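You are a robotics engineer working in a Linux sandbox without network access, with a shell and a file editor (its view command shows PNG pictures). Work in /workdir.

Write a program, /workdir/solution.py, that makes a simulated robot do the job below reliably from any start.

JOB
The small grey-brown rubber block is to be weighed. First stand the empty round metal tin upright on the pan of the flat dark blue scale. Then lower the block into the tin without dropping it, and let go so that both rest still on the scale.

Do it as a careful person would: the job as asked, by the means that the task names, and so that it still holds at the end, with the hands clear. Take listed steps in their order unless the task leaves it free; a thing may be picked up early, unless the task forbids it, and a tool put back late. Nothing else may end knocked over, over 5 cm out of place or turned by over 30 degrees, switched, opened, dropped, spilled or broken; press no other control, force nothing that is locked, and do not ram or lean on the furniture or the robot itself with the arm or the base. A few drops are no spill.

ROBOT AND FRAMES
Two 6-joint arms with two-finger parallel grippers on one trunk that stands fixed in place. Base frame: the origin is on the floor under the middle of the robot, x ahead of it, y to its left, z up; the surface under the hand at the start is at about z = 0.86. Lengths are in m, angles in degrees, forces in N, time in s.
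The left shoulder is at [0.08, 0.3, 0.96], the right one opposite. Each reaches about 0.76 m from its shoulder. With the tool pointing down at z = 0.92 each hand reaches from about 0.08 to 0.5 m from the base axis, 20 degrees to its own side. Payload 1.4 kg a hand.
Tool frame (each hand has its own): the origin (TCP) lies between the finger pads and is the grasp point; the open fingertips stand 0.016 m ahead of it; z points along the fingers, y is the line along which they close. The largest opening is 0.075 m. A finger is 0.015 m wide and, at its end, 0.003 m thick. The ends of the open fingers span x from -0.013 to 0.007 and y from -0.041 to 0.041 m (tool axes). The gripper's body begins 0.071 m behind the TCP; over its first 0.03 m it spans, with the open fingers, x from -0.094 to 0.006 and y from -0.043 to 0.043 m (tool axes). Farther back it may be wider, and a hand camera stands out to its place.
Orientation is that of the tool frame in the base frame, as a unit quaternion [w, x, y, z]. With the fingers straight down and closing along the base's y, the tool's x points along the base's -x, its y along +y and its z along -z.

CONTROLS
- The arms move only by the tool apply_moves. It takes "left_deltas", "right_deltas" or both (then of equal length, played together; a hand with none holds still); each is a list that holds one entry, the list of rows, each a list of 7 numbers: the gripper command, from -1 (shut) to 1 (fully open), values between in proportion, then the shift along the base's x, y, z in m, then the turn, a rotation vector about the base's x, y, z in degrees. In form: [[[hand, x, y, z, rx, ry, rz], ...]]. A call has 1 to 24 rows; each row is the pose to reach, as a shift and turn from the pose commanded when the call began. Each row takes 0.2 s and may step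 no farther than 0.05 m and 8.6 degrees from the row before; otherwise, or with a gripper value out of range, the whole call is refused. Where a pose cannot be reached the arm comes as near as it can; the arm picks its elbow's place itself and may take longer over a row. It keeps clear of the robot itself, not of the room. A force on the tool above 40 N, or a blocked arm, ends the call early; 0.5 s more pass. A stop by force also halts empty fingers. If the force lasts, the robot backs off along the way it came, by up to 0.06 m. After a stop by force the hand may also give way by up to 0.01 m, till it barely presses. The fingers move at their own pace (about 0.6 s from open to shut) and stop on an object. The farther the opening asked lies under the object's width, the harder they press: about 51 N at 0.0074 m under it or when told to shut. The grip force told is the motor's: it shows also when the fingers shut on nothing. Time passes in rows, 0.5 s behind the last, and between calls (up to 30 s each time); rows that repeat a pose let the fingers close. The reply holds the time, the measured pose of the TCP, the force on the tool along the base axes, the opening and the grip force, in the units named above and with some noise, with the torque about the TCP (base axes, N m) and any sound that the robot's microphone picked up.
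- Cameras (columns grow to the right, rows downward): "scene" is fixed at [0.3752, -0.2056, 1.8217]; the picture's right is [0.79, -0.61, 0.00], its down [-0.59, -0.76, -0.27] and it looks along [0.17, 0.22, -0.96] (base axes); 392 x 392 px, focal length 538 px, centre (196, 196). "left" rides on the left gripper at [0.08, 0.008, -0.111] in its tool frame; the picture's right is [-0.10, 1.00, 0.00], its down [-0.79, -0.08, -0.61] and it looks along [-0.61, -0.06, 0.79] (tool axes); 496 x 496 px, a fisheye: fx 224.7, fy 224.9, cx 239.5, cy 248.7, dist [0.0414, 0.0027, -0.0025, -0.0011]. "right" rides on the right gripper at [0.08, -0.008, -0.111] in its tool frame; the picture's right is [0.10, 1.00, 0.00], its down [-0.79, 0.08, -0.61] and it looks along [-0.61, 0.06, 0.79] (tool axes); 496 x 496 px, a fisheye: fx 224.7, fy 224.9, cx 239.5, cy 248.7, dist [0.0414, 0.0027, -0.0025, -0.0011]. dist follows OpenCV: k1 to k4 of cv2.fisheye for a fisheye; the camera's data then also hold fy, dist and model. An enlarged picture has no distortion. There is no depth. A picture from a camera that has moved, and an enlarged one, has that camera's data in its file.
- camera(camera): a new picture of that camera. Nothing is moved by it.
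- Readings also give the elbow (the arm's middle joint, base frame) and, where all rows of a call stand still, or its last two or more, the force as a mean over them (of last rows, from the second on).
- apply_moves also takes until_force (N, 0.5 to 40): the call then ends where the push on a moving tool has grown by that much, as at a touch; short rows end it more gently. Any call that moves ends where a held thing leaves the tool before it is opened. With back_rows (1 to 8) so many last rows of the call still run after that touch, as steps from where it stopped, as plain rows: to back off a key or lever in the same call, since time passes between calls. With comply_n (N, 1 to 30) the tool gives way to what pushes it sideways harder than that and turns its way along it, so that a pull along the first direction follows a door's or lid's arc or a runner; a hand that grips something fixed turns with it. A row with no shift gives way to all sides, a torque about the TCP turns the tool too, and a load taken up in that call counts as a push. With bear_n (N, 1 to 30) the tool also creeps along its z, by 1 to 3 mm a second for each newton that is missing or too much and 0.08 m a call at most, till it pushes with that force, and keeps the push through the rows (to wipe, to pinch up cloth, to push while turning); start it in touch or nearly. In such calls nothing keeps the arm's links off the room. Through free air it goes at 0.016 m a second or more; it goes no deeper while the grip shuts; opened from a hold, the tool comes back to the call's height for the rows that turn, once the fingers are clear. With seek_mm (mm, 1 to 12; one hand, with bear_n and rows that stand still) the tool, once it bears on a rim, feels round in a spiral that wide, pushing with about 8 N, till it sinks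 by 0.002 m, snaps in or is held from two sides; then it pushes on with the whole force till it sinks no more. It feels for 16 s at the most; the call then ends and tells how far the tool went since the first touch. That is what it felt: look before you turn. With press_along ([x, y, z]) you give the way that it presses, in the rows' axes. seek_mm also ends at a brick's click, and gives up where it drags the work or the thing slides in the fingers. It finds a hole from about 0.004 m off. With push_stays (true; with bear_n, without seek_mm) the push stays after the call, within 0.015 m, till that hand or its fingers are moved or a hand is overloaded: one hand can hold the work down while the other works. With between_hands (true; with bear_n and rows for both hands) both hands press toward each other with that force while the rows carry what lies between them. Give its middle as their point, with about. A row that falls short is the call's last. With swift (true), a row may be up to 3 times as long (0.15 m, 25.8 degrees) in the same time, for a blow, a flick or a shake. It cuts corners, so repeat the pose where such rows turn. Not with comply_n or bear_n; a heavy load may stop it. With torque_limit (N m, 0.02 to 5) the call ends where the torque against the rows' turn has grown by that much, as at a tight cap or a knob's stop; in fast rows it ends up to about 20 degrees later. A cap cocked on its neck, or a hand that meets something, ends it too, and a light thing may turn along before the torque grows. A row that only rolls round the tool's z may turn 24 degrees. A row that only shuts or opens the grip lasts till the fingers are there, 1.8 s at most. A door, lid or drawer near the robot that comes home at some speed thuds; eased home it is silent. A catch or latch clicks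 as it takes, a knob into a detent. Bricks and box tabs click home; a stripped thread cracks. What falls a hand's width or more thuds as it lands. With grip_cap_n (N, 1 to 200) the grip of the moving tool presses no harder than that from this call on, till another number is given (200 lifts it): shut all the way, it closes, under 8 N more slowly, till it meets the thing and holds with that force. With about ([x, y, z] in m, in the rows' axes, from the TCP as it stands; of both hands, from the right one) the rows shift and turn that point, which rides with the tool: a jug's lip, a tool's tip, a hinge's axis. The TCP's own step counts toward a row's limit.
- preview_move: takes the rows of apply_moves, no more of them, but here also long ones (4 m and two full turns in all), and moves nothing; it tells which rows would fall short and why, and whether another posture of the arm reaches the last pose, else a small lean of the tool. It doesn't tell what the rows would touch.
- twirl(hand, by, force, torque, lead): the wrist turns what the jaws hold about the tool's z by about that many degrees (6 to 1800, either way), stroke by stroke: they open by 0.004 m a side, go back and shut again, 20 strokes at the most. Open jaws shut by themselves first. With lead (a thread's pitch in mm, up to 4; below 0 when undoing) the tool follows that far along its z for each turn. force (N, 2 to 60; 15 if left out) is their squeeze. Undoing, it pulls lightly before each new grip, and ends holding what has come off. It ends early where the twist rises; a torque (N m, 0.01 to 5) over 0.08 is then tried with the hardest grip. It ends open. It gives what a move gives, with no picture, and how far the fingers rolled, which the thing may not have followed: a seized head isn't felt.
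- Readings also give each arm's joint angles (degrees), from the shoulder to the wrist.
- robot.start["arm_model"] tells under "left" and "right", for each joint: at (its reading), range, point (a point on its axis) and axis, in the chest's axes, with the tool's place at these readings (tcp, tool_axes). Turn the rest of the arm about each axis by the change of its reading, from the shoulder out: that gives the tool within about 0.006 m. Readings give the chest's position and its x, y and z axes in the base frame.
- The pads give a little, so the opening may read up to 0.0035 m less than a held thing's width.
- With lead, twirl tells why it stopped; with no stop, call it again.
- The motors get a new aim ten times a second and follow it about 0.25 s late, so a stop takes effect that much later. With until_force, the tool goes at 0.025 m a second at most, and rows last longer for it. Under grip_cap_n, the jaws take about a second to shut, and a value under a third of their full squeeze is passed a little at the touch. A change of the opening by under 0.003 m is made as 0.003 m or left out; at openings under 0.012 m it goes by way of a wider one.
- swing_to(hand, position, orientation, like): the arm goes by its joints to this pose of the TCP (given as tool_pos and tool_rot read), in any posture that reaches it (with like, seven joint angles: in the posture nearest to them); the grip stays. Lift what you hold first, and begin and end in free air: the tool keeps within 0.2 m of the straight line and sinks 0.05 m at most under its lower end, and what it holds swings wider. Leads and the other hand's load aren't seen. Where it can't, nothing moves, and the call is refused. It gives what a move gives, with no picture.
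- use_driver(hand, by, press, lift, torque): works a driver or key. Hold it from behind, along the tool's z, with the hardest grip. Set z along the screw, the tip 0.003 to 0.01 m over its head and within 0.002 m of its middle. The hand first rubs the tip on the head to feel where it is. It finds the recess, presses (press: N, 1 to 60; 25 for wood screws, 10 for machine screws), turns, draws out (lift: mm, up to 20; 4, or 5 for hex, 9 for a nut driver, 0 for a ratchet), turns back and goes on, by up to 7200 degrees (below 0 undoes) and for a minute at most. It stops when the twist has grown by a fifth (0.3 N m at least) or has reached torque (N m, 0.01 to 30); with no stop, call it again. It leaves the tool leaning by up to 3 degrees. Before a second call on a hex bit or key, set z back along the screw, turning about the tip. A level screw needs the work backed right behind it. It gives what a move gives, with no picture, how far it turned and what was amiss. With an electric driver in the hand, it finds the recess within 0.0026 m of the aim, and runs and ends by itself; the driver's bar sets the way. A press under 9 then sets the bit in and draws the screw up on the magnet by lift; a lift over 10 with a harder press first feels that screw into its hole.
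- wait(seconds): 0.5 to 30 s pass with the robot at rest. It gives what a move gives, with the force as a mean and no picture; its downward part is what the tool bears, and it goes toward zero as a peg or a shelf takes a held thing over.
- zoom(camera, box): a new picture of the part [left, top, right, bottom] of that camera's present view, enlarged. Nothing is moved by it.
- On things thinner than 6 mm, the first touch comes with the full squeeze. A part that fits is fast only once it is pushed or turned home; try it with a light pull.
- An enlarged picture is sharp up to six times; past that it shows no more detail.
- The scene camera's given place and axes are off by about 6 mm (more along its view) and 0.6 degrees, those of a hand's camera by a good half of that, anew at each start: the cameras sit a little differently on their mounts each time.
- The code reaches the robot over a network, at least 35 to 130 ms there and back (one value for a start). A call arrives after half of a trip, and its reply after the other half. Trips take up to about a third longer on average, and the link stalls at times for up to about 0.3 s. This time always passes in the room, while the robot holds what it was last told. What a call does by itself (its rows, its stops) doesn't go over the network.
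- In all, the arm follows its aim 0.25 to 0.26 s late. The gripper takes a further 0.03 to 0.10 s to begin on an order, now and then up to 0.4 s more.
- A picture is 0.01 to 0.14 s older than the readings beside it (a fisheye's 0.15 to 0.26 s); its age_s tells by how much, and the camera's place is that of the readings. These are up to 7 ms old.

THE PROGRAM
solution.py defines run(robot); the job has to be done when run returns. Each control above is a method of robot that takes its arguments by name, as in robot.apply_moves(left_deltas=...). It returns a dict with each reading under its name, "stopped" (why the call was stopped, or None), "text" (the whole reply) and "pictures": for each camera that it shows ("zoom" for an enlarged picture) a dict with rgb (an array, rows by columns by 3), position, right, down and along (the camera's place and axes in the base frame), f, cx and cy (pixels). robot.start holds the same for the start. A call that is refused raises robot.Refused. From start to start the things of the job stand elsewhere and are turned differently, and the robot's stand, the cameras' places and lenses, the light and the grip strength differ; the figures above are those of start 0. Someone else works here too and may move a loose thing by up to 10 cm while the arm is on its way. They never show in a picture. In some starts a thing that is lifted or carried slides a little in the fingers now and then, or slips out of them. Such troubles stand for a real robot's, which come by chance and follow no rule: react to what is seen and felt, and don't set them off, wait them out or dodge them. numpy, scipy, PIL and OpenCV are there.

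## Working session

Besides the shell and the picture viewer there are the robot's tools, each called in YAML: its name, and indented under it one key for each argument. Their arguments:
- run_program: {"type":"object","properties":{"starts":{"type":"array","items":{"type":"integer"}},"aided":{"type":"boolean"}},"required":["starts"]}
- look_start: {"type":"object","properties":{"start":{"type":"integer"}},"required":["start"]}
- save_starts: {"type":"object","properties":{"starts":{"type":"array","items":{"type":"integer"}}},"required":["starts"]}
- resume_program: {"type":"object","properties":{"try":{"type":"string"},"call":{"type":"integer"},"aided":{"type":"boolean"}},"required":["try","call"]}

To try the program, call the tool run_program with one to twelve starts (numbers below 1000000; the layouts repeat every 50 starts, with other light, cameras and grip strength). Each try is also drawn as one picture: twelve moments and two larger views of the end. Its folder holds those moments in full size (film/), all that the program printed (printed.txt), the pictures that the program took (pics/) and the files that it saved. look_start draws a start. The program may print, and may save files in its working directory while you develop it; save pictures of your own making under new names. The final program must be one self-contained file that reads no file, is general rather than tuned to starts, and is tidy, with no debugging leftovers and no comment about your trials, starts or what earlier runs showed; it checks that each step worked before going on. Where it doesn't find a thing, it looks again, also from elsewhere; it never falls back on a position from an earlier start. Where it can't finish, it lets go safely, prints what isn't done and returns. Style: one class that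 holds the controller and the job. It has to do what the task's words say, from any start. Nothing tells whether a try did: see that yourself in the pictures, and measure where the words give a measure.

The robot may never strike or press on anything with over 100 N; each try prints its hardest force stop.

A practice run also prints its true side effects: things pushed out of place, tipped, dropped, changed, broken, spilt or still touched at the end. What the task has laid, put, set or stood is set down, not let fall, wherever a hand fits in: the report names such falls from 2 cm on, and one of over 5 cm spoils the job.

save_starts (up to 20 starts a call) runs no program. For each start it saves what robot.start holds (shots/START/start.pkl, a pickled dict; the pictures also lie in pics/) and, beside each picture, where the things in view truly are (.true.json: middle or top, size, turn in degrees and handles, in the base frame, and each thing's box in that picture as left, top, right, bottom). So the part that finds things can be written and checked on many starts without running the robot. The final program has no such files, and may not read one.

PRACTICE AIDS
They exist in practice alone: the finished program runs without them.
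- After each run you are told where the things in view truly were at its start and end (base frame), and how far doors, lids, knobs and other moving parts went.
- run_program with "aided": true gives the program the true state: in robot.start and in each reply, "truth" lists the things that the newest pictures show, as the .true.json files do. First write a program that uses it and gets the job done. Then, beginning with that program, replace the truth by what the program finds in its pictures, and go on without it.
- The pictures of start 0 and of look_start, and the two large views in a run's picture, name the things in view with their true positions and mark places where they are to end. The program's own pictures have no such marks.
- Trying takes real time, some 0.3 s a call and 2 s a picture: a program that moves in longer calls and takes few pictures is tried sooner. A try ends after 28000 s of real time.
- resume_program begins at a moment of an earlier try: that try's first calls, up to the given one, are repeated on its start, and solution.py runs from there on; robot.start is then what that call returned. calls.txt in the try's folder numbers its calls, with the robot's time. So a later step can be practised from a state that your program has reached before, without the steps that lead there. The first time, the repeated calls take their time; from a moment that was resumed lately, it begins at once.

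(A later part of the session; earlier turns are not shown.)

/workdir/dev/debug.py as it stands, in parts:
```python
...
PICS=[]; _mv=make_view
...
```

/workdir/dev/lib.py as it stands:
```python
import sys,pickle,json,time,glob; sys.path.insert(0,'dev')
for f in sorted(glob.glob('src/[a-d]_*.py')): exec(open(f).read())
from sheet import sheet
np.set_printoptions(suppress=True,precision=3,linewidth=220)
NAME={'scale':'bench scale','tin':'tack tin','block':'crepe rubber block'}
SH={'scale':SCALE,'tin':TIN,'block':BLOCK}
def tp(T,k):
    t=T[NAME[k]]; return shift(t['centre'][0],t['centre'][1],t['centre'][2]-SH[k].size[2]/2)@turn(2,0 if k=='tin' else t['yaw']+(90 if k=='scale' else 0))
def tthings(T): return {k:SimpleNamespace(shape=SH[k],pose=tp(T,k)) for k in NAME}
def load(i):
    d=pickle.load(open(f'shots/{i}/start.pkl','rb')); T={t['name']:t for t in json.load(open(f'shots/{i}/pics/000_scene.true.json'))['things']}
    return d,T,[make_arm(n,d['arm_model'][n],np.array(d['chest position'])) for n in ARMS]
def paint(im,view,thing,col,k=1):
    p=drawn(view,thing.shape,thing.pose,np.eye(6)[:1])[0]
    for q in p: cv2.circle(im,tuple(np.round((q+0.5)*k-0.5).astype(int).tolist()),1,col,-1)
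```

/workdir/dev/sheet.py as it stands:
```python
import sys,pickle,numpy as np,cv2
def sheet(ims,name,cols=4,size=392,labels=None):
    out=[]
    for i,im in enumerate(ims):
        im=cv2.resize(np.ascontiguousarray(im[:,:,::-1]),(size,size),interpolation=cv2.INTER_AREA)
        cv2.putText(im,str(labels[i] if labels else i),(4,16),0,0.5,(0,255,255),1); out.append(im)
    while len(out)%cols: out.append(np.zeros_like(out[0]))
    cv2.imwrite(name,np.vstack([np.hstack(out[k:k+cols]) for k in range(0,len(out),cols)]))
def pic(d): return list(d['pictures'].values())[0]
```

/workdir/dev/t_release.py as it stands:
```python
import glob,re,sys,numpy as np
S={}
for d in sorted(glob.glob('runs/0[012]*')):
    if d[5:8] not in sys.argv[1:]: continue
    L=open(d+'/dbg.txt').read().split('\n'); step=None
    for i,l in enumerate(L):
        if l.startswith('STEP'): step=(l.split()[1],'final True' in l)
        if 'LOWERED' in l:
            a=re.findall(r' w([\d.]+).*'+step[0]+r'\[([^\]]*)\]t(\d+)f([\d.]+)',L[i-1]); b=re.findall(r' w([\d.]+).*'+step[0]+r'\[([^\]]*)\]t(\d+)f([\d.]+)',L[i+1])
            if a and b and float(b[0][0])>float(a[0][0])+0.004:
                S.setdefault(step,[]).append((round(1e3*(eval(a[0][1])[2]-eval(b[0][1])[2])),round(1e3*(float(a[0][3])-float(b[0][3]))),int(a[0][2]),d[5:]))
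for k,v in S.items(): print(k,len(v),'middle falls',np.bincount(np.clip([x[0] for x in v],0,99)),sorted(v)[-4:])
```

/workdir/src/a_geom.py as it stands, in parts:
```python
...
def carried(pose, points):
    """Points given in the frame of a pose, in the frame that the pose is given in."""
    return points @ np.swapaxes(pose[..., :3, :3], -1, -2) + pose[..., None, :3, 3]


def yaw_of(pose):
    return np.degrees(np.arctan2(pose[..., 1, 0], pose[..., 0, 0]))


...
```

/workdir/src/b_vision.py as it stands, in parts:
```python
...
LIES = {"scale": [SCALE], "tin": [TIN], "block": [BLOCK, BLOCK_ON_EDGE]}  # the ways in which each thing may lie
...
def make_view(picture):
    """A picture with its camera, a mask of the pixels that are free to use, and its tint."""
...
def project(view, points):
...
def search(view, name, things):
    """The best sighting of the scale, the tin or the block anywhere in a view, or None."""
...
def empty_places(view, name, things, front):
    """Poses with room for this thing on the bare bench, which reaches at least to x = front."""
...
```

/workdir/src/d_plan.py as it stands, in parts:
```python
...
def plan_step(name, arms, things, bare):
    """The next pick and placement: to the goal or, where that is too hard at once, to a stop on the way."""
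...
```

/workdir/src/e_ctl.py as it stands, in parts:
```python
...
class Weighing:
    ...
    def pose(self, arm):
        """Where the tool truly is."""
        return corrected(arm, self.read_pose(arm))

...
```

run_program:
  starts: [62,72,65,209,228,202,205,210,213,216,224,230]
  aided: true

```text
start 62: the program ran to its end; ended at 103 s after 67 calls; force stops 0; side effects: none; picture: runs/020_start62/film.png
truly, at the start (base frame, m): tack tin middle [0.662, -0.019, 0.885], turned -172.0 degrees; bench scale pan top [0.548, 0.263, 0.882], turned -90.0 degrees; crepe rubber block middle [0.386, 0.031, 0.871], turned -111.0 degrees; bench scale tare button middle [0.429, 0.185, 0.883], slid to -0.0 (shut 0.0, open 0.002); tissue sheet middle [0.49, -0.46, 0.86], its own corners [[0.628, -0.603, 0.86], [0.612, -0.303, 0.86], [0.352, -0.317, 0.86], [0.368, -0.617, 0.86]], 100% lying open; bench scale middle [0.53, 0.263, 0.871], turned -90.0 degrees; inspection ticket middle [0.74, -0.31, 0.86], turned -87.0 degrees; inspection ticket middle [0.74, -0.2, 0.86], turned -89.0 degrees; inspection ticket middle [0.74, -0.42, 0.86], turned -89.0 degrees
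truly, at the end (base frame, m): tack tin middle [0.551, 0.266, 0.907], turned -169.0 degrees; bench scale pan top [0.548, 0.263, 0.882], turned -90.0 degrees; crepe rubber block middle [0.551, 0.267, 0.897], turned -4.0 degrees; tissue sheet middle [0.49, -0.46, 0.86], its own corners [[0.628, -0.603, 0.86], [0.612, -0.303, 0.86], [0.352, -0.317, 0.86], [0.368, -0.617, 0.86]], 100% lying open; bench scale tare button middle [0.429, 0.185, 0.883], slid to -0.0 (shut 0.0, open 0.002); bench scale middle [0.53, 0.263, 0.871], turned -90.0 degrees
truly, parts that move: bench scale tare button slides from 0 (shut) to 2 (open) mm: -0 at the start, -0 to -0 on the way, -0 at the end
STEP tin left c2.0 tilt50 lean14 final True goal[0.543 0.278 0.882] sl27/137
STEP block left c1.1 tilt20 lean0 final True goal[0.548 0.278 0.886] sl58/39
The tin stands on the pan, with the block in it.

start 72: the program ran to its end; ended at 104 s after 67 calls; force stops 0; side effects: none; picture: runs/020_start72/film.png
truly, at the start (base frame, m): tack tin middle [0.74, -0.212, 0.885], turned -7.0 degrees; bench scale pan top [0.648, 0.014, 0.882], turned -90.0 degrees; crepe rubber block middle [0.545, -0.255, 0.871], turned -58.0 degrees; bench scale tare button middle [0.529, -0.064, 0.883], slid to -0.0 (shut 0.0, open 0.002); tissue sheet middle [0.59, -0.51, 0.86], its own corners [[0.728, -0.653, 0.86], [0.712, -0.353, 0.86], [0.452, -0.367, 0.86], [0.468, -0.667, 0.86]], 100% lying open; bench scale middle [0.63, 0.014, 0.871], turned -90.0 degrees; inspection ticket middle [0.84, -0.25, 0.86], turned -89.0 degrees; inspection ticket middle [0.84, -0.36, 0.86], turned -87.0 degrees
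truly, at the end (base frame, m): tack tin middle [0.61, -0.005, 0.907], turned 43.0 degrees; bench scale pan top [0.648, 0.014, 0.882], turned -90.0 degrees; crepe rubber block middle [0.61, -0.005, 0.897], turned 27.0 degrees; tissue sheet middle [0.59, -0.51, 0.86], its own corners [[0.728, -0.653, 0.86], [0.712, -0.353, 0.86], [0.452, -0.367, 0.86], [0.468, -0.667, 0.86]], 100% lying open
truly, parts that move: bench scale tare button slides from 0 (shut) to 2 (open) mm: -0 at the start, -0 to -0 on the way, -0 at the end; detector switch turns from 0 (shut) to 90 (open) degrees: 0 at the start, 0 to 0 on the way, 0 at the end
STEP tin right c13.4 tilt50 lean22 final True goal[ 0.616 -0.006  0.882] sl18/31
STEP block right c8.5 tilt46 lean0 final True goal[ 0.615 -0.006  0.886] sl52/12
The tin stands on the pan, with the block in it.

start 65: the program ran to its end; ended at 141 s after 93 calls; force stops 0; side effects: none; picture: runs/020_start65/film.png
truly, at the start (base frame, m): tack tin middle [0.569, -0.059, 0.885], turned 161.0 degrees; bench scale pan top [0.564, 0.15, 0.882], turned -90.0 degrees; crepe rubber block middle [0.434, -0.053, 0.871], turned -137.0 degrees; tissue sheet middle [0.59, -0.41, 0.86], its own corners [[0.728, -0.553, 0.86], [0.712, -0.253, 0.86], [0.452, -0.267, 0.86], [0.468, -0.567, 0.86]], 100% lying open; bench scale tare button middle [0.445, 0.072, 0.883], slid to -0.0 (shut 0.0, open 0.002); bench scale middle [0.546, 0.15, 0.871], turned -90.0 degrees; inspection ticket middle [0.84, -0.26, 0.86], turned -87.0 degrees; inspection ticket middle [0.84, -0.37, 0.86], turned -89.0 degrees
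truly, at the end (base frame, m): tack tin middle [0.561, 0.152, 0.907], turned -169.0 degrees; bench scale pan top [0.564, 0.15, 0.882], turned -90.0 degrees; crepe rubber block middle [0.561, 0.152, 0.897], turned 165.0 degrees; tissue sheet middle [0.59, -0.41, 0.86], its own corners [[0.728, -0.553, 0.86], [0.712, -0.253, 0.86], [0.452, -0.267, 0.86], [0.468, -0.567, 0.86]], 100% lying open; bench scale middle [0.546, 0.15, 0.871], turned -90.0 degrees
truly, parts that move: bench scale tare button slides from 0 (shut) to 2 (open) mm: -0 at the start, -0 to -0 on the way, -0 at the end
STEP tin left c3.6 tilt45 lean6 final True goal[0.551 0.157 0.882] sl37/111
STEP block right c3.1 tilt20 lean0 final False goal[ 0.44 -0.03  0.86] sl79/63
STEP block left c0.9 tilt25 lean0 final True goal[0.552 0.15  0.886] sl34/32
The tin stands on the pan, with the block in it.

start 209: the program ran to its end; ended at 138 s after 93 calls; force stops 0; side effects: none; picture: runs/020_start209/film.png
truly, at the start (base frame, m): tack tin middle [0.716, -0.195, 0.885], turned 30.0 degrees; bench scale pan top [0.694, 0.1, 0.882], turned -90.0 degrees; crepe rubber block middle [0.494, -0.113, 0.871], turned 167.0 degrees; tissue sheet middle [0.59, -0.46, 0.86], its own corners [[0.728, -0.603, 0.86], [0.712, -0.303, 0.86], [0.452, -0.317, 0.86], [0.468, -0.617, 0.86]], 100% lying open; bench scale tare button middle [0.575, 0.022, 0.883], slid to -0.0 (shut 0.0, open 0.002); bench scale middle [0.676, 0.1, 0.871], turned -90.0 degrees; inspection ticket middle [0.84, -0.31, 0.86], turned -87.0 degrees
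truly, at the end (base frame, m): tack tin middle [0.661, 0.115, 0.907], turned 102.0 degrees; bench scale pan top [0.694, 0.1, 0.882], turned -90.0 degrees; crepe rubber block middle [0.661, 0.114, 0.897], turned 162.0 degrees; tissue sheet middle [0.59, -0.46, 0.86], its own corners [[0.728, -0.603, 0.86], [0.712, -0.303, 0.86], [0.452, -0.317, 0.86], [0.468, -0.617, 0.86]], 100% lying open
truly, parts that move: bench scale tare button slides from 0 (shut) to 2 (open) mm: -0 at the start, -0 to -0 on the way, -0 at the end
STEP tin right c13.9 tilt50 lean14 final False goal[ 0.62 -0.11  0.86] sl31/79
STEP tin left c11.2 tilt50 lean22 final True goal[0.659 0.106 0.882] sl15/35
STEP block left c7.1 tilt46 lean0 final True goal[0.661 0.107 0.886] sl38/21
The tin stands on the pan, with the block in it.

start 228: the program ran to its end; ended at 101 s after 68 calls; force stops 0; side effects: none; picture: runs/020_start228/film.png
truly, at the start (base frame, m): tack tin middle [0.682, -0.174, 0.885], turned -173.0 degrees; bench scale pan top [0.648, 0.033, 0.882], turned -90.0 degrees; crepe rubber block middle [0.443, -0.184, 0.871], turned 16.0 degrees; tissue sheet middle [0.59, -0.41, 0.86], its own corners [[0.728, -0.553, 0.86], [0.712, -0.253, 0.86], [0.452, -0.267, 0.86], [0.468, -0.567, 0.86]], 100% lying open; bench scale tare button middle [0.529, -0.045, 0.883], slid to -0.0 (shut 0.0, open 0.002); bench scale middle [0.63, 0.033, 0.871], turned -90.0 degrees; inspection ticket middle [0.84, -0.26, 0.86], turned -87.0 degrees; inspection ticket middle [0.84, -0.37, 0.86], turned -89.0 degrees
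truly, at the end (base frame, m): tack tin middle [0.615, 0.005, 0.907], turned -163.0 degrees; bench scale pan top [0.648, 0.033, 0.882], turned -90.0 degrees; crepe rubber block middle [0.615, 0.005, 0.897], turned 27.0 degrees; tissue sheet middle [0.59, -0.41, 0.86], its own corners [[0.728, -0.553, 0.86], [0.712, -0.253, 0.86], [0.452, -0.267, 0.86], [0.468, -0.567, 0.86]], 100% lying open
truly, parts that move: bench scale tare button slides from 0 (shut) to 2 (open) mm: -0 at the start, -0 to -0 on the way, -0 at the end
STEP tin right c10.2 tilt45 lean6 final True goal[0.604 0.007 0.882] sl27/26
STEP block right c7.3 tilt46 lean0 final True goal[0.604 0.004 0.886] sl74/18
The tin stands on the pan, with the block in it.

start 202: the program ran to its end; ended at 99 s after 68 calls; force stops 0; side effects: none; picture: runs/020_start202/film.png
truly, at the start (base frame, m): tack tin middle [0.64, -0.043, 0.885], turned 94.0 degrees; bench scale pan top [0.538, 0.15, 0.882], turned -90.0 degrees; crepe rubber block middle [0.376, -0.115, 0.871], turned -77.0 degrees; tissue sheet middle [0.54, -0.41, 0.86], its own corners [[0.678, -0.553, 0.86], [0.662, -0.253, 0.86], [0.402, -0.267, 0.86], [0.418, -0.567, 0.86]], 100% lying open; bench scale tare button middle [0.419, 0.072, 0.883], slid to -0.0 (shut 0.0, open 0.002); bench scale middle [0.52, 0.15, 0.871], turned -90.0 degrees; inspection ticket middle [0.79, -0.26, 0.86], turned -87.0 degrees; inspection ticket middle [0.79, -0.37, 0.86], turned -89.0 degrees; inspection ticket middle [0.79, -0.15, 0.86], turned -89.0 degrees
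truly, at the end (base frame, m): tack tin middle [0.535, 0.144, 0.907], turned 106.0 degrees; bench scale pan top [0.538, 0.15, 0.882], turned -90.0 degrees; crepe rubber block middle [0.535, 0.145, 0.897], turned -20.0 degrees; tissue sheet middle [0.54, -0.41, 0.86], its own corners [[0.678, -0.553, 0.86], [0.662, -0.253, 0.86], [0.402, -0.267, 0.86], [0.418, -0.567, 0.86]], 100% lying open; bench scale middle [0.52, 0.15, 0.871], turned -90.0 degrees
truly, parts that move: bench scale tare button slides from 0 (shut) to 2 (open) mm: -0 at the start, -0 to -0 on the way, -0 at the end
STEP tin right c1.2 tilt50 lean6 final True goal[0.534 0.135 0.882] sl36/26
STEP block left c0.3 tilt20 lean0 final True goal[0.537 0.138 0.886] sl28/38
The tin stands on the pan, with the block in it.

start 205: the program ran to its end; ended at 158 s after 106 calls; force stops 0; side effects: none; picture: runs/020_start205/film.png
truly, at the start (base frame, m): tack tin middle [0.688, -0.153, 0.885], turned -101.0 degrees; bench scale pan top [0.551, 0.1, 0.882], turned -90.0 degrees; crepe rubber block middle [0.479, -0.235, 0.871], turned -146.0 degrees; tissue sheet middle [0.54, -0.46, 0.86], its own corners [[0.678, -0.603, 0.86], [0.662, -0.303, 0.86], [0.402, -0.317, 0.86], [0.418, -0.617, 0.86]], 100% lying open; bench scale middle [0.533, 0.1, 0.871], turned -90.0 degrees; bench scale tare button middle [0.432, 0.022, 0.883], slid to -0.0 (shut 0.0, open 0.002); inspection ticket middle [0.79, -0.31, 0.86], turned -87.0 degrees; inspection ticket middle [0.79, -0.2, 0.86], turned -89.0 degrees; inspection ticket middle [0.79, -0.42, 0.86], turned -89.0 degrees
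truly, at the end (base frame, m): tack tin middle [0.551, 0.104, 0.907], turned -73.0 degrees; bench scale pan top [0.551, 0.1, 0.882], turned -90.0 degrees; crepe rubber block middle [0.551, 0.104, 0.897], turned 161.0 degrees; tissue sheet middle [0.54, -0.46, 0.86], its own corners [[0.678, -0.603, 0.86], [0.662, -0.303, 0.86], [0.402, -0.317, 0.86], [0.418, -0.617, 0.86]], 100% lying open
truly, parts that move: bench scale tare button slides from 0 (shut) to 2 (open) mm: -0 at the start, -0 to -0 on the way, -0 at the end; detector switch turns from 0 (shut) to 90 (open) degrees: 0 at the start, 0 to 0 on the way, 0 at the end
STEP tin right c4.5 tilt50 lean6 final True goal[0.548 0.106 0.882] sl31/28
STEP block right c3.8 tilt25 lean0 final False goal[ 0.44 -0.09  0.86] sl91/64
Setback: the block is not where it was
STEP block right c4.2 tilt20 lean0 final False goal[ 0.44 -0.09  0.86] sl91/55
STEP block left c1.0 tilt30 lean0 final True goal[0.549 0.108 0.886] sl29/42
The tin stands on the pan, with the block in it.

start 210: the program ran to its end; ended at 113 s after 73 calls; force stops 0; side effects: none; picture: runs/020_start210/film.png
truly, at the start (base frame, m): tack tin middle [0.708, -0.062, 0.885], turned -96.0 degrees; bench scale pan top [0.548, 0.184, 0.882], turned -90.0 degrees; crepe rubber block middle [0.431, -0.066, 0.871], turned 31.0 degrees; tissue sheet middle [0.49, -0.46, 0.86], its own corners [[0.628, -0.603, 0.86], [0.612, -0.303, 0.86], [0.352, -0.317, 0.86], [0.368, -0.617, 0.86]], 100% lying open; bench scale tare button middle [0.429, 0.106, 0.883], slid to -0.0 (shut 0.0, open 0.002); bench scale middle [0.53, 0.184, 0.871], turned -90.0 degrees; inspection ticket middle [0.74, -0.31, 0.86], turned -87.0 degrees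; inspection ticket middle [0.74, -0.2, 0.86], turned -89.0 degrees; inspection ticket middle [0.74, -0.42, 0.86], turned -89.0 degrees
truly, at the end (base frame, m): tack tin middle [0.538, 0.179, 0.907], turned -64.0 degrees; bench scale pan top [0.548, 0.184, 0.882], turned -90.0 degrees; crepe rubber block middle [0.538, 0.179, 0.897], turned -14.0 degrees; tissue sheet middle [0.49, -0.46, 0.86], its own corners [[0.628, -0.603, 0.86], [0.612, -0.303, 0.86], [0.352, -0.317, 0.86], [0.368, -0.617, 0.86]], 100% lying open; bench scale middle [0.53, 0.184, 0.871], turned -90.0 degrees; bench scale tare button middle [0.429, 0.106, 0.883], slid to -0.0 (shut 0.0, open 0.002)
truly, parts that move: bench scale tare button slides from 0 (shut) to 2 (open) mm: -0 at the start, -0 to -0 on the way, -0 at the end; detector switch turns from 0 (shut) to 90 (open) degrees: 0 at the start, 0 to 0 on the way, 0 at the end
STEP tin right c5.4 tilt50 lean14 final True goal[0.544 0.169 0.882] sl13/17
STEP block right c2.7 tilt20 lean0 final False goal[ 0.48 -0.01  0.86] sl98/39
Setback: the block is not where it was
STEP block left c1.0 tilt20 lean0 final True goal[0.554 0.176 0.886] sl48/40
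The tin stands on the pan, with the block in it.

start 213: the program ran to its end; ended at 118 s after 76 calls; force stops 0; side effects: none; picture: runs/020_start213/film.png
truly, at the start (base frame, m): tack tin middle [0.623, -0.067, 0.885], turned -65.0 degrees; bench scale pan top [0.548, 0.235, 0.882], turned -90.0 degrees; crepe rubber block middle [0.376, -0.008, 0.871], turned 38.0 degrees; bench scale tare button middle [0.429, 0.157, 0.883], slid to -0.0 (shut 0.0, open 0.002); tissue sheet middle [0.49, -0.51, 0.86], its own corners [[0.628, -0.653, 0.86], [0.612, -0.353, 0.86], [0.352, -0.367, 0.86], [0.368, -0.667, 0.86]], 100% lying open; bench scale middle [0.53, 0.235, 0.871], turned -90.0 degrees; inspection ticket middle [0.74, -0.25, 0.86], turned -89.0 degrees; inspection ticket middle [0.74, -0.36, 0.86], turned -87.0 degrees; inspection ticket middle [0.74, -0.47, 0.86], turned -89.0 degrees
truly, at the end (base frame, m): tack tin middle [0.549, 0.236, 0.907], turned -24.0 degrees; bench scale pan top [0.548, 0.235, 0.882], turned -90.0 degrees; crepe rubber block middle [0.549, 0.236, 0.897], turned -4.0 degrees; tissue sheet middle [0.49, -0.51, 0.86], its own corners [[0.628, -0.653, 0.86], [0.612, -0.353, 0.86], [0.352, -0.367, 0.86], [0.368, -0.667, 0.86]], 100% lying open; bench scale tare button middle [0.429, 0.157, 0.883], slid to -0.0 (shut 0.0, open 0.002); bench scale middle [0.53, 0.235, 0.871], turned -90.0 degrees
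truly, parts that move: bench scale tare button slides from 0 (shut) to 2 (open) mm: -0 at the start, -0 to -0 on the way, -0 at the end; detector switch turns from 0 (shut) to 90 (open) degrees: 0 at the start, 0 to 0 on the way, 0 at the end
STEP tin left c1.8 tilt50 lean6 final True goal[0.556 0.243 0.882] sl30/133
STEP block left c1.2 tilt20 lean0 final True goal[0.555 0.241 0.886] sl50/48
Setback: the block is not where it was
STEP block left c2.1 tilt25 lean0 final True goal[0.555 0.241 0.886] sl30/68
The tin stands on the pan, with the block in it.

start 216: the program ran to its end; ended at 106 s after 73 calls; force stops 0; side effects: none; picture: runs/020_start216/film.png
truly, at the start (base frame, m): tack tin middle [0.622, -0.081, 0.885], turned -120.0 degrees; bench scale pan top [0.548, 0.129, 0.882], turned -90.0 degrees; crepe rubber block middle [0.473, -0.044, 0.871], turned -175.0 degrees; bench scale tare button middle [0.429, 0.051, 0.883], slid to -0.0 (shut 0.0, open 0.002); bench scale middle [0.53, 0.129, 0.871], turned -90.0 degrees; tissue sheet middle [0.49, -0.61, 0.86], its own corners [[0.628, -0.753, 0.86], [0.612, -0.453, 0.86], [0.352, -0.467, 0.86], [0.368, -0.767, 0.86]], 100% lying open; inspection ticket middle [0.74, -0.35, 0.86], turned -89.0 degrees; inspection ticket middle [0.74, -0.46, 0.86], turned -87.0 degrees; inspection ticket middle [0.74, -0.57, 0.86], turned -89.0 degrees
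truly, at the end (base frame, m): tack tin middle [0.538, 0.136, 0.907], turned -81.0 degrees; bench scale pan top [0.548, 0.129, 0.882], turned -90.0 degrees; crepe rubber block middle [0.538, 0.137, 0.897], turned 160.0 degrees; tissue sheet middle [0.49, -0.61, 0.86], its own corners [[0.628, -0.753, 0.86], [0.612, -0.453, 0.86], [0.352, -0.467, 0.86], [0.368, -0.767, 0.86]], 100% lying open
truly, parts that move: bench scale tare button slides from 0 (shut) to 2 (open) mm: -0 at the start, -0 to -0 on the way, -0 at the end; detector switch turns from 0 (shut) to 90 (open) degrees: 0 at the start, 0 to 0 on the way, 0 at the end
STEP tin right c2.9 tilt50 lean6 final True goal[0.553 0.132 0.882] sl61/28
STEP block left c2.2 tilt30 lean0 final True goal[0.549 0.137 0.886] sl21/63
The tin stands on the pan, with the block in it.

start 224: the program ran to its end; ended at 86 s after 47 calls; force stops 0; side effects: none; picture: runs/020_start224/film.png
truly, at the start (base frame, m): tack tin middle [0.665, -0.029, 0.885], turned -97.0 degrees; bench scale pan top [0.648, 0.311, 0.882], turned -90.0 degrees; crepe rubber block middle [0.484, 0.048, 0.871], turned 22.0 degrees; bench scale tare button middle [0.529, 0.233, 0.883], slid to -0.0 (shut 0.0, open 0.002); tissue sheet middle [0.59, -0.41, 0.86], its own corners [[0.728, -0.553, 0.86], [0.712, -0.253, 0.86], [0.452, -0.267, 0.86], [0.468, -0.567, 0.86]], 100% lying open; bench scale middle [0.63, 0.311, 0.871], turned -90.0 degrees; inspection ticket middle [0.84, -0.26, 0.86], turned -87.0 degrees; inspection ticket middle [0.84, -0.37, 0.86], turned -89.0 degrees
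truly, at the end (base frame, m): tack tin middle [0.623, 0.314, 0.907], turned -24.0 degrees; bench scale pan top [0.648, 0.311, 0.882], turned -90.0 degrees; crepe rubber block middle [0.492, -0.045, 0.871], turned 20.0 degrees; tissue sheet middle [0.59, -0.41, 0.86], its own corners [[0.728, -0.553, 0.86], [0.712, -0.253, 0.86], [0.452, -0.267, 0.86], [0.468, -0.567, 0.86]], 100% lying open; bench scale tare button middle [0.529, 0.233, 0.883], slid to -0.0 (shut 0.0, open 0.002); bench scale middle [0.63, 0.311, 0.871], turned -90.0 degrees
truly, parts that move: bench scale tare button slides from 0 (shut) to 2 (open) mm: -0 at the start, -0 to -0 on the way, -0 at the end
STEP tin left c5.6 tilt50 lean22 final True goal[0.627 0.319 0.882] sl27/85
STEP block left c2.8 tilt34 lean0 final True goal[0.63  0.322 0.886] sl63/23
Setback: the block is not where it was
Setback: no way is found to move the block
Setback: no way is found to move the block
Setback: no way is found to move the block
Not done: the block was not seen to rest in the tin.

start 230: the program ran to its end; ended at 142 s after 92 calls; force stops 0; side effects: none; picture: runs/020_start230/film.png
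truly, at the start (base frame, m): tack tin middle [0.662, -0.035, 0.885], turned 87.0 degrees; bench scale pan top [0.548, 0.191, 0.882], turned -90.0 degrees; crepe rubber block middle [0.503, -0.005, 0.871], turned -112.0 degrees; bench scale tare button middle [0.429, 0.113, 0.883], slid to -0.0 (shut 0.0, open 0.002); tissue sheet middle [0.49, -0.51, 0.86], its own corners [[0.628, -0.653, 0.86], [0.612, -0.353, 0.86], [0.352, -0.367, 0.86], [0.368, -0.667, 0.86]], 100% lying open; bench scale middle [0.53, 0.191, 0.871], turned -90.0 degrees; inspection ticket middle [0.74, -0.25, 0.86], turned -89.0 degrees; inspection ticket middle [0.74, -0.36, 0.86], turned -87.0 degrees; inspection ticket middle [0.74, -0.47, 0.86], turned -89.0 degrees
truly, at the end (base frame, m): tack tin middle [0.529, 0.174, 0.907], turned 108.0 degrees; bench scale pan top [0.548, 0.191, 0.882], turned -90.0 degrees; crepe rubber block middle [0.529, 0.174, 0.897], turned 165.0 degrees; tissue sheet middle [0.49, -0.51, 0.86], its own corners [[0.628, -0.653, 0.86], [0.612, -0.353, 0.86], [0.352, -0.367, 0.86], [0.368, -0.667, 0.86]], 100% lying open; bench scale middle [0.53, 0.191, 0.871], turned -90.0 degrees; bench scale tare button middle [0.429, 0.113, 0.883], slid to -0.0 (shut 0.0, open 0.002)
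truly, parts that move: bench scale tare button slides from 0 (shut) to 2 (open) mm: -0 at the start, -0 to -0 on the way, -0 at the end; detector switch turns from 0 (shut) to 90 (open) degrees: 0 at the start, 0 to 0 on the way, 0 at the end
STEP tin right c5.6 tilt50 lean6 final True goal[0.518 0.187 0.882] sl29/16
STEP block right c3.0 tilt30 lean0 final False goal[0.44 0.01 0.86] sl35/79
STEP block left c0.5 tilt20 lean0 final True goal[0.525 0.19  0.886] sl36/38
The tin stands on the pan, with the block in it.
```

```bash
cd /workdir && grep -E "SURVEY|SETBACK|STEP|CALIB" runs/020_start224/dbg.txt | cut -c1-260; python dev/t_release.py 020; cat > dev/t_bare.py <<'E'
exec(open('dev/lib.py').read())
ims=[];lab=[]
for a in sys.argv[1:]:
    run,k=a.split(':'); PICS,FITS=pickle.load(open(f'runs/{run}/log.pkl','rb'))
    P=[p for p in PICS if p.get('model')!='fisheye' and p['position'][2]>1.4]
    def find(v):
        f={}
        for n in LIES: f[n]=search(v,n,f)
        return f
    f0=find(make_view(P[0])); front=min(carried(t.pose, t.shape.surface)[:, 0].min() for t in f0.values())
    p=P[int(k)]; v=make_view(p); f=find(v)
    im=cv2.resize(np.ascontiguousarray(p['rgb']),None,fx=2,fy=2,interpolation=cv2.INTER_CUBIC)
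    for t in f.values(): paint(im,v,t,(255,255,0),2)
    B=empty_places(v,'block',f,front); print(front,len(B),B[:,:2,3].round(2).tolist())
    for q in project(v,B[:,:3,3]): cv2.circle(im,tuple((q*2).astype(int).tolist()),2,(255,0,0),-1)
    ims.append(im); lab.append(a)
sheet(ims,'v.png',2,784,lab)
E
python dev/t_bare.py 020_start224:2
```

```text
SURVEY {'scale': ([0.635, 0.319, 0.871], 0, 0, 0.63, 0.022), 'tin': ([0.669, -0.022, 0.885], 0, 0, 0.73, 0.05), 'block': ([0.489, 0.055, 0.871], 22, 0, 0.53, 0.022)} {'tin': 73, 'block': 101}
CALIB left [ 1.2  0.1 -2.7] [ 4.5  8.   2.1  0.2 -1.   0.4]
CALIB right [ 3.4  2.6 -7.2] [ 7.3 -5.5 -4.4 -2.9  2.7  1.2]
STEP tin left c5.6 tilt50 lean22 final True goal[0.627 0.319 0.882] sl27/85
SURVEY {'scale': ([0.635, 0.319, 0.871], 0, 0, 0.63, 0.022), 'tin': ([0.63, 0.322, 0.907], 0, 0, 0.61, 0.05), 'block': ([0.489, 0.055, 0.871], 22, 0, 0.53, 0.022)} {'tin': 90, 'block': 140}
STEP block left c2.8 tilt34 lean0 final True goal[0.63  0.322 0.886] sl63/23
SETBACK the block is not where it was
SURVEY {'scale': ([0.635, 0.319, 0.871], 0, 0, 0.63, 0.022), 'tin': ([0.63, 0.322, 0.907], 0, 0, 0.62, 0.05), 'block': ([0.497, -0.038, 0.871], 21, 0, 0.54, 0.022)} {'tin': 83, 'block': 140}
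SETBACK no way is found to move the block
SURVEY {'scale': ([0.635, 0.319, 0.871], 0, 0, 0.63, 0.022), 'tin': ([0.63, 0.322, 0.907], 0, 0, 0.63, 0.05), 'block': ([0.497, -0.038, 0.871], 21, 0, 0.54, 0.022)} {'tin': 83, 'block': 140}
SETBACK no way is found to move the block
SURVEY {'scale': ([0.635, 0.319, 0.871], 0, 0, 0.63, 0.022), 'tin': ([0.63, 0.322, 0.907], 0, 0, 0.63, 0.05), 'block': ([0.497, -0.038, 0.871], 21, 0, 0.54, 0.022)} {'tin': 83, 'block': 140}
SETBACK no way is found to move the block
('tin', True) 12 middle falls [0 4 0 4 2 1 0 1] [(4, -2, 5, '020_start224'), (4, -2, 5, '020_start62'), (5, 0, 4, '020_start210'), (7, -3, 8, '020_start228')]
('block', True) 11 middle falls [0 1 3 5 2] [(3, 2, 1, '020_start65'), (3, 2, 2, '020_start230'), (4, 3, 1, '020_start213'), (4, 4, 1, '020_start209')]
('block', False) 3 middle falls [0 2 1] [(1, 0, 2, '020_start205'), (1, 0, 2, '020_start65'), (2, 0, 2, '020_start230')]
('tin', False) 1 middle falls [0 0 0 1] [(3, -1, 3, '020_start209')]
0.4448338873431652 140 [[0.5, -0.21], [0.52, -0.21], [0.54, -0.21], [0.56, -0.21], [0.5, -0.19], [0.52, -0.19], [0.54, -0.19], [0.56, -0.19], [0.58, -0.19], [0.6, -0.19], [0.62, -0.19], [0.64, -0.19], [0.5, -0.17], [0.52, -0.17], [0.54, -0.17], [0.56, -0.17], [0.58, -0.17], [0.6, -0.17], [0.62, -0.17], [0.64, -0.17], [0.5, -0.15], [0.52, -0.15], [0.54, -0.15], [0.56, -0.15], [0.58, -0.15], [0.6, -0.15], [0.62, -0.15], [0.64, -0.15], [0.5, -0.13], [0.52, -0.13], [0.54, -0.13], [0.56, -0.13], [0.58, -0.13], [0.6, -0.13], [0.62, -0.13], [0.64, -0.13], [0.5, -0.11], [0.52, -0.11], [0.54, -0.11], [0.56, -0.11], [0.58, -0.11], [0.6, -0.11], [0.62, -0.11], [0.64, -0.11], [0.5, -0.09], [0.52, -0.09], [0.54, -0.09], [0.56, -0.09], [0.58, -0.09], [0.6, -0.09], [0.62, -0.09], [0.64, -0.09], [0.5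, -0.07], [0.52, -0.07], [0.54, -0.07], [0.56, -0.07], [0.58, -0.07], [0.6, -0.07], [0.62, -0.07], [0.64, -0.07], [0.5, -0.05], [0.52, -0.05], [0.54, -0.05], [0.56, -0.05], [0.58, -0.05], [0.6, -0.05], [0.62, -0.05], [0.64, -0.05], [0.5, -0.03], [0.52, -0.03], [0.54, -0.03], [0.56, -0.03], [0.58, -0.03], [0.6, -0.03], [0.62, -0.03], [0.64, -0.03], [0.5, -0.01], [0.52, -0.01], [0.54, -0.01], [0.56, -0.01], [0.58, -0.01], [0.6, -0.01], [0.62, -0.01], [0.64, -0.01], [0.5, 0.01], [0.52, 0.01], [0.54, 0.01], [0.56, 0.01], [0.58, 0.01], [0.6, 0.01], [0.62, 0.01], [0.64, 0.01], [0.5, 0.03], [0.52, 0.03], [0.54, 0.03], [0.56, 0.03], [0.58, 0.03], [0.6, 0.03], [0.62, 0.03], [0.64, 0.03], [0.5, 0.05], [0.52, 0.05], [0.54, 0.05], [0.56, 0.05], [0.58, 0.05], [0.6, 0.05], [0.62, 0.05], [0.64, 0.05], [0.5, 0.07], [0.52, 0.07], [0.54, 0.07], [0.56, 0.07], [0.58, 0.07], [0.6, 0.07], [0.62, 0.07], [0.64, 0.07], [0.5, 0.09], [0.52, 0.09], [0.54, 0.09], [0.56, 0.09], [0.58, 0.09], [0.6, 0.09], [0.62, 0.09], [0.64, 0.09], [0.5, 0.11], [0.52, 0.11], [0.54, 0.11], [0.56, 0.11], [0.58, 0.11], [0.6, 0.11], [0.62, 0.11], [0.64, 0.11], [0.5, 0.13], [0.52, 0.13], [0.54, 0.13], [0.56, 0.13], [0.58, 0.13], [0.6, 0.13], [0.62, 0.13], [0.64, 0.13]]
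```

View /workdir/v.png

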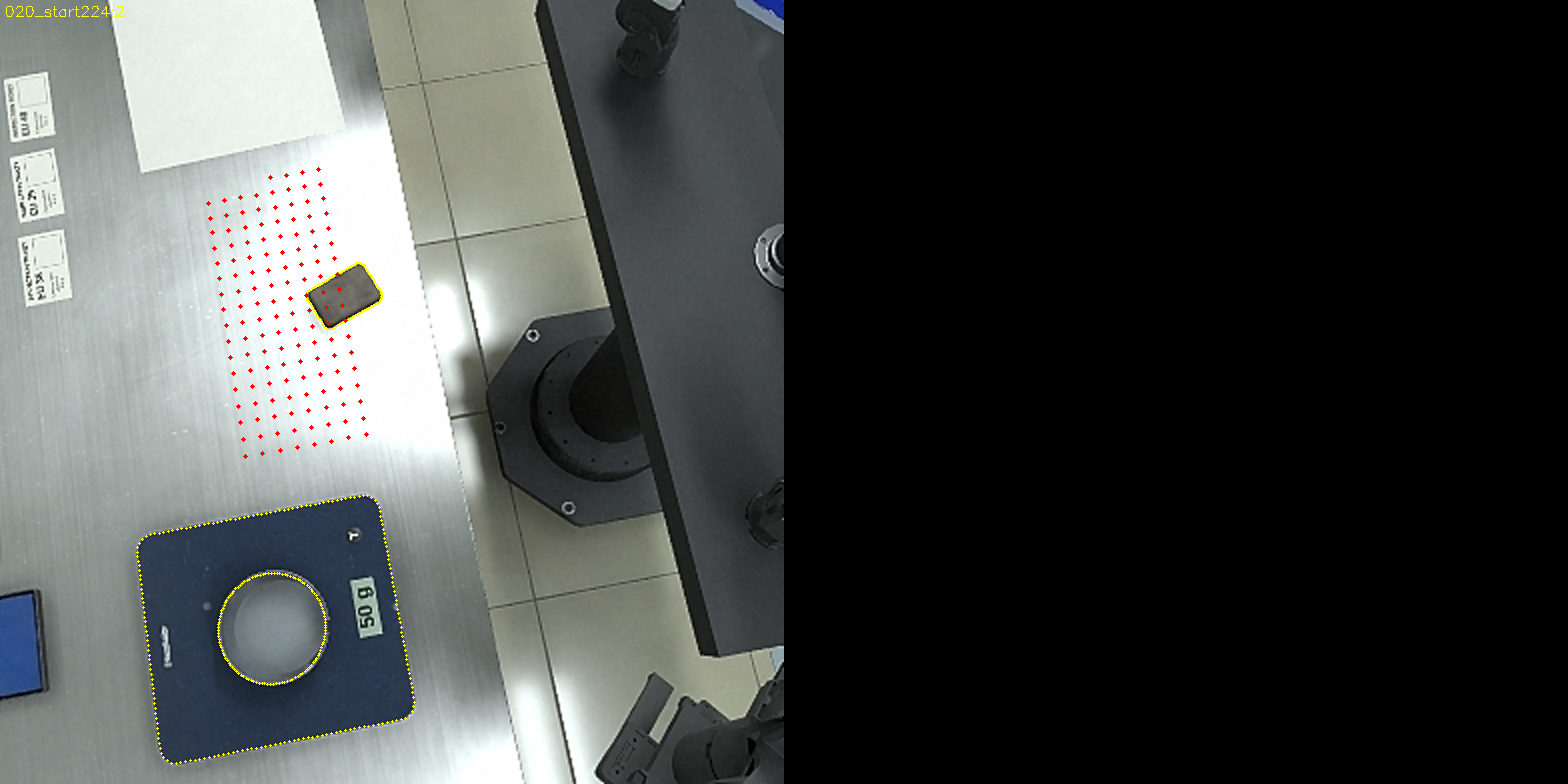

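```bash
cd /workdir && python - <<'E'
exec(open('dev/lib.py').read())
d,T,arms=load(24); PICS,FITS=pickle.load(open('runs/020_start224/log.pkl','rb'))
v=make_view([p for p in PICS if p.get('model')!='fisheye' and p['position'][2]>1.4][2]); f={}
for n in LIES: f[n]=search(v,n,f)
p=plan_step('block',arms,f,{k:empty_places(v,k,f,0.445) for k in('tin','block')}); print(p.arm.name,p.final,p.goal[:3,3],yaw_of(p.goal),f['block'].pose[:3,3],yaw_of(f['block'].pose))
E
for r in 020_start209 020_start213 020_start65 020_start216; do echo $r; tac runs/$r/dbg.txt | awk '/LOWERED/&&!s{s=1; print prev} s{print} /LOWER to/&&s{exit} {prev=$0}' | tac | sed 's/tin\[[^]]*\]t[0-9]*f[0-9.]*//' | cut -c1-200 | tail -9; done
```

```text
right False [ 0.5  -0.03  0.86] 0.0 [ 0.497 -0.038  0.86 ] 20.843247536127272
020_start209
  [83 124s] send3 l w0.0466 F[2.9, -1.1, 0.5] tcp[0.666 0.104 0.92 ] lag[-3.3  0.2 -4. ] sl16  block[0.664, 0.113, 0.906]t0f0.895
  [84 125s] send3 l w0.0466 F[3.3, -1.1, 1.1] tcp[0.667 0.104 0.917] lag[-2.3  0.1 -3. ] sl17  block[0.665, 0.113, 0.903]t0f0.892
  [85 126s] send3 l w0.0466 F[8.1, -3.1, 2.4] tcp[0.669 0.103 0.915] lag[ 0.4 -1.2 -0.9] sl19  block[0.667, 0.112, 0.901]t1f0.889
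  [86 127s] send3 l w0.0466 F[0.5, -0.7, 0.5] tcp[0.668 0.103 0.915] lag[ 2.2 -2.3  3. ] sl20  block[0.667, 0.112, 0.901]t1f0.889
  [87 128s] send3 l w0.0466 F[6.6, -2.2, 3.5] tcp[0.668 0.103 0.915] lag[ 2.3 -2.3  7.1] sl21  block[0.667, 0.112, 0.901]t1f0.889
  [88 129s] send3 l w0.0463 F[6.8, -3.6, 4.0] tcp[0.669 0.103 0.915] lag[ 2.6 -2.3 11. ] sl22  block[0.668, 0.112, 0.901]t2f0.889
  [89 130s] send3 l w0.0466 F[-10.8, 3.7, -2.1] tcp[0.665 0.105 0.915] lag[-1.4 -0.7 -1.1] sl19  block[0.663, 0.114, 0.901]t1f0.89
 LOWERED [-1.   0.1  1.9 -0.2 -0.6  0.1]
  [90 132s] send2 l w0.0586 F[-6.1, 2.2, -2.1] tcp[0.666 0.105 0.919] lag[ 0.1 -0.9  2.8] sl19  block[0.661, 0.114, 0.897]t0f0.886
020_start213
  [66 105s] send3 l w0.0462 F[4.7, -1.2, -0.4] tcp[0.555 0.246 0.913] lag[-2.6  0.2 -5.8] sl67  block[0.547, 0.236, 0.903]t0f0.892
  [67 106s] send3 l w0.0462 F[2.8, 0.2, -0.7] tcp[0.555 0.246 0.91 ] lag[-2.3  0.1 -4.2] sl67  block[0.548, 0.236, 0.901]t1f0.89
  [68 107s] send3 l w0.0462 F[-1.4, -0.3, -1.3] tcp[0.555 0.245 0.908] lag[-2.5 -0.2 -2.7] sl69  block[0.548, 0.236, 0.899]t1f0.888
  [69 108s] send3 l w0.0462 F[-0.1, 0.9, 0.5] tcp[0.556 0.245 0.908] lag[-1.8  0.1  1.5] sl71  block[0.549, 0.236, 0.899]t1f0.888
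  [70 109s] send3 l w0.0462 F[0.6, -0.8, 1.4] tcp[0.558 0.245 0.906] lag[-0.8 -0.   3.9] sl72  block[0.55, 0.236, 0.898]t1f0.886
  [71 110s] send3 l w0.0462 F[4.3, -0.5, 4.7] tcp[0.558 0.245 0.906] lag[-0.8 -0.1  7.5] sl74  block[0.551, 0.236, 0.898]t1f0.886
  [72 112s] send3 l w0.0462 F[-4.3, 1.1, -2.9] tcp[0.556 0.245 0.909] lag[-3.1  0.3 -2. ] sl68  block[0.549, 0.236, 0.901]t1f0.889
 LOWERED [ 1.  -0.8  0.6  0.2 -0.7  0. ]
  [73 113s] send2 l w0.0581 F[-4.0, -0.1, -1.1] tcp[0.556 0.245 0.909] lag[-3.2  0.4 -2. ] sl68  block[0.549, 0.236, 0.897]t0f0.886
020_start65
  [83 127s] send3 l w0.0462 F[-0.8, 0.6, -1.6] tcp[0.554 0.159 0.912] lag[-2.3  0.8 -6.5] sl31  block[0.56, 0.153, 0.904]t1f0.893
  [84 128s] send3 l w0.0462 F[4.1, -1.6, 0.7] tcp[0.554 0.159 0.911] lag[-2.1  0.3 -4. ] sl32  block[0.56, 0.152, 0.903]t1f0.891
  [85 130s] send3 l w0.0462 F[-5.8, 2.5, -2.1] tcp[0.555 0.159 0.908] lag[-1.2  0.6 -2.6] sl34  block[0.561, 0.152, 0.901]t1f0.889
  [86 131s] send3 l w0.0462 F[3.1, -0.8, 1.2] tcp[0.555 0.159 0.906] lag[-1.7  0.4 -1. ] sl35  block[0.561, 0.152, 0.898]t1f0.886
  [87 132s] send3 l w0.0462 F[4.9, -2.0, 3.2] tcp[0.555 0.16  0.906] lag[-1.4  0.9  2.7] sl37  block[0.561, 0.152, 0.898]t1f0.886
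  [88 133s] send3 l w0.0462 F[6.9, -2.5, 5.4] tcp[0.555 0.16  0.905] lag[-1.4  1.1  6.2] sl38  block[0.561, 0.152, 0.898]t1f0.886
  [89 134s] send3 l w0.0462 F[1.5, -0.4, -0.5] tcp[0.553 0.161 0.908] lag[-3.3  1.9 -4.1] sl33  block[0.559, 0.153, 0.9]t1f0.888
 LOWERED [-0.3  1.6  1.2 -0.2 -0.5 -0. ]
  [90 136s] send2 l w0.0581 F[-3.9, 0.9, -1.8] tcp[0.554 0.16  0.91 ] lag[-2.8  1.2 -2.1] sl33  block[0.561, 0.152, 0.897]t0f0.886
020_start216
  [63 92s] send3 l w0.0464 F[1.7, -0.3, 0.8] tcp[0.551 0.141 0.91 ] lag[-2.6  0.6  0.8] sl65  block[0.537, 0.137, 0.902]t1f0.89
  [64 93s] send3 l w0.0464 F[1.3, 0.0, 0.5] tcp[0.552 0.142 0.906] lag[-2.   0.7  0.6] sl65  block[0.537, 0.137, 0.898]t1f0.886
  [65 94s] send3 l w0.0464 F[-1.6, 0.3, 1.3] tcp[0.552 0.142 0.906] lag[-1.6  0.5  4.2] sl66  block[0.537, 0.137, 0.898]t1f0.886
  [66 95s] send3 l w0.0464 F[3.8, -1.4, 4.1] tcp[0.552 0.142 0.905] lag[-1.2  0.7  8.1] sl67  block[0.537, 0.137, 0.898]t1f0.886
  [67 96s] send3 l w0.0464 F[4.7, -1.1, 6.8] tcp[0.552 0.141 0.905] lag[-0.8  0.3 11.9] sl69  block[0.538, 0.137, 0.898]t1f0.886
  [68 98s] send3 l w0.0464 F[6.4, -2.4, 8.0] tcp[0.553 0.141 0.905] lag[-0.4  0.1 16.1] sl71  block[0.539, 0.137, 0.898]t2f0.886
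  [69 99s] send3 l w0.0464 F[-10.1, 2.0, -2.2] tcp[0.551 0.141 0.906] lag[-2.4  0.5  3.6] sl66  block[0.537, 0.137, 0.899]t1f0.887
 LOWERED [ 0.1 -1.3 -3.7 -0.5 -1.2 -0. ]
  [70 100s] send2 l w0.0585 F[-4.5, 1.7, 0.6] tcp[0.551 0.141 0.906] lag[-2.2  0.4  3.6] sl66  block[0.538, 0.137, 0.897]t0f0.886
```

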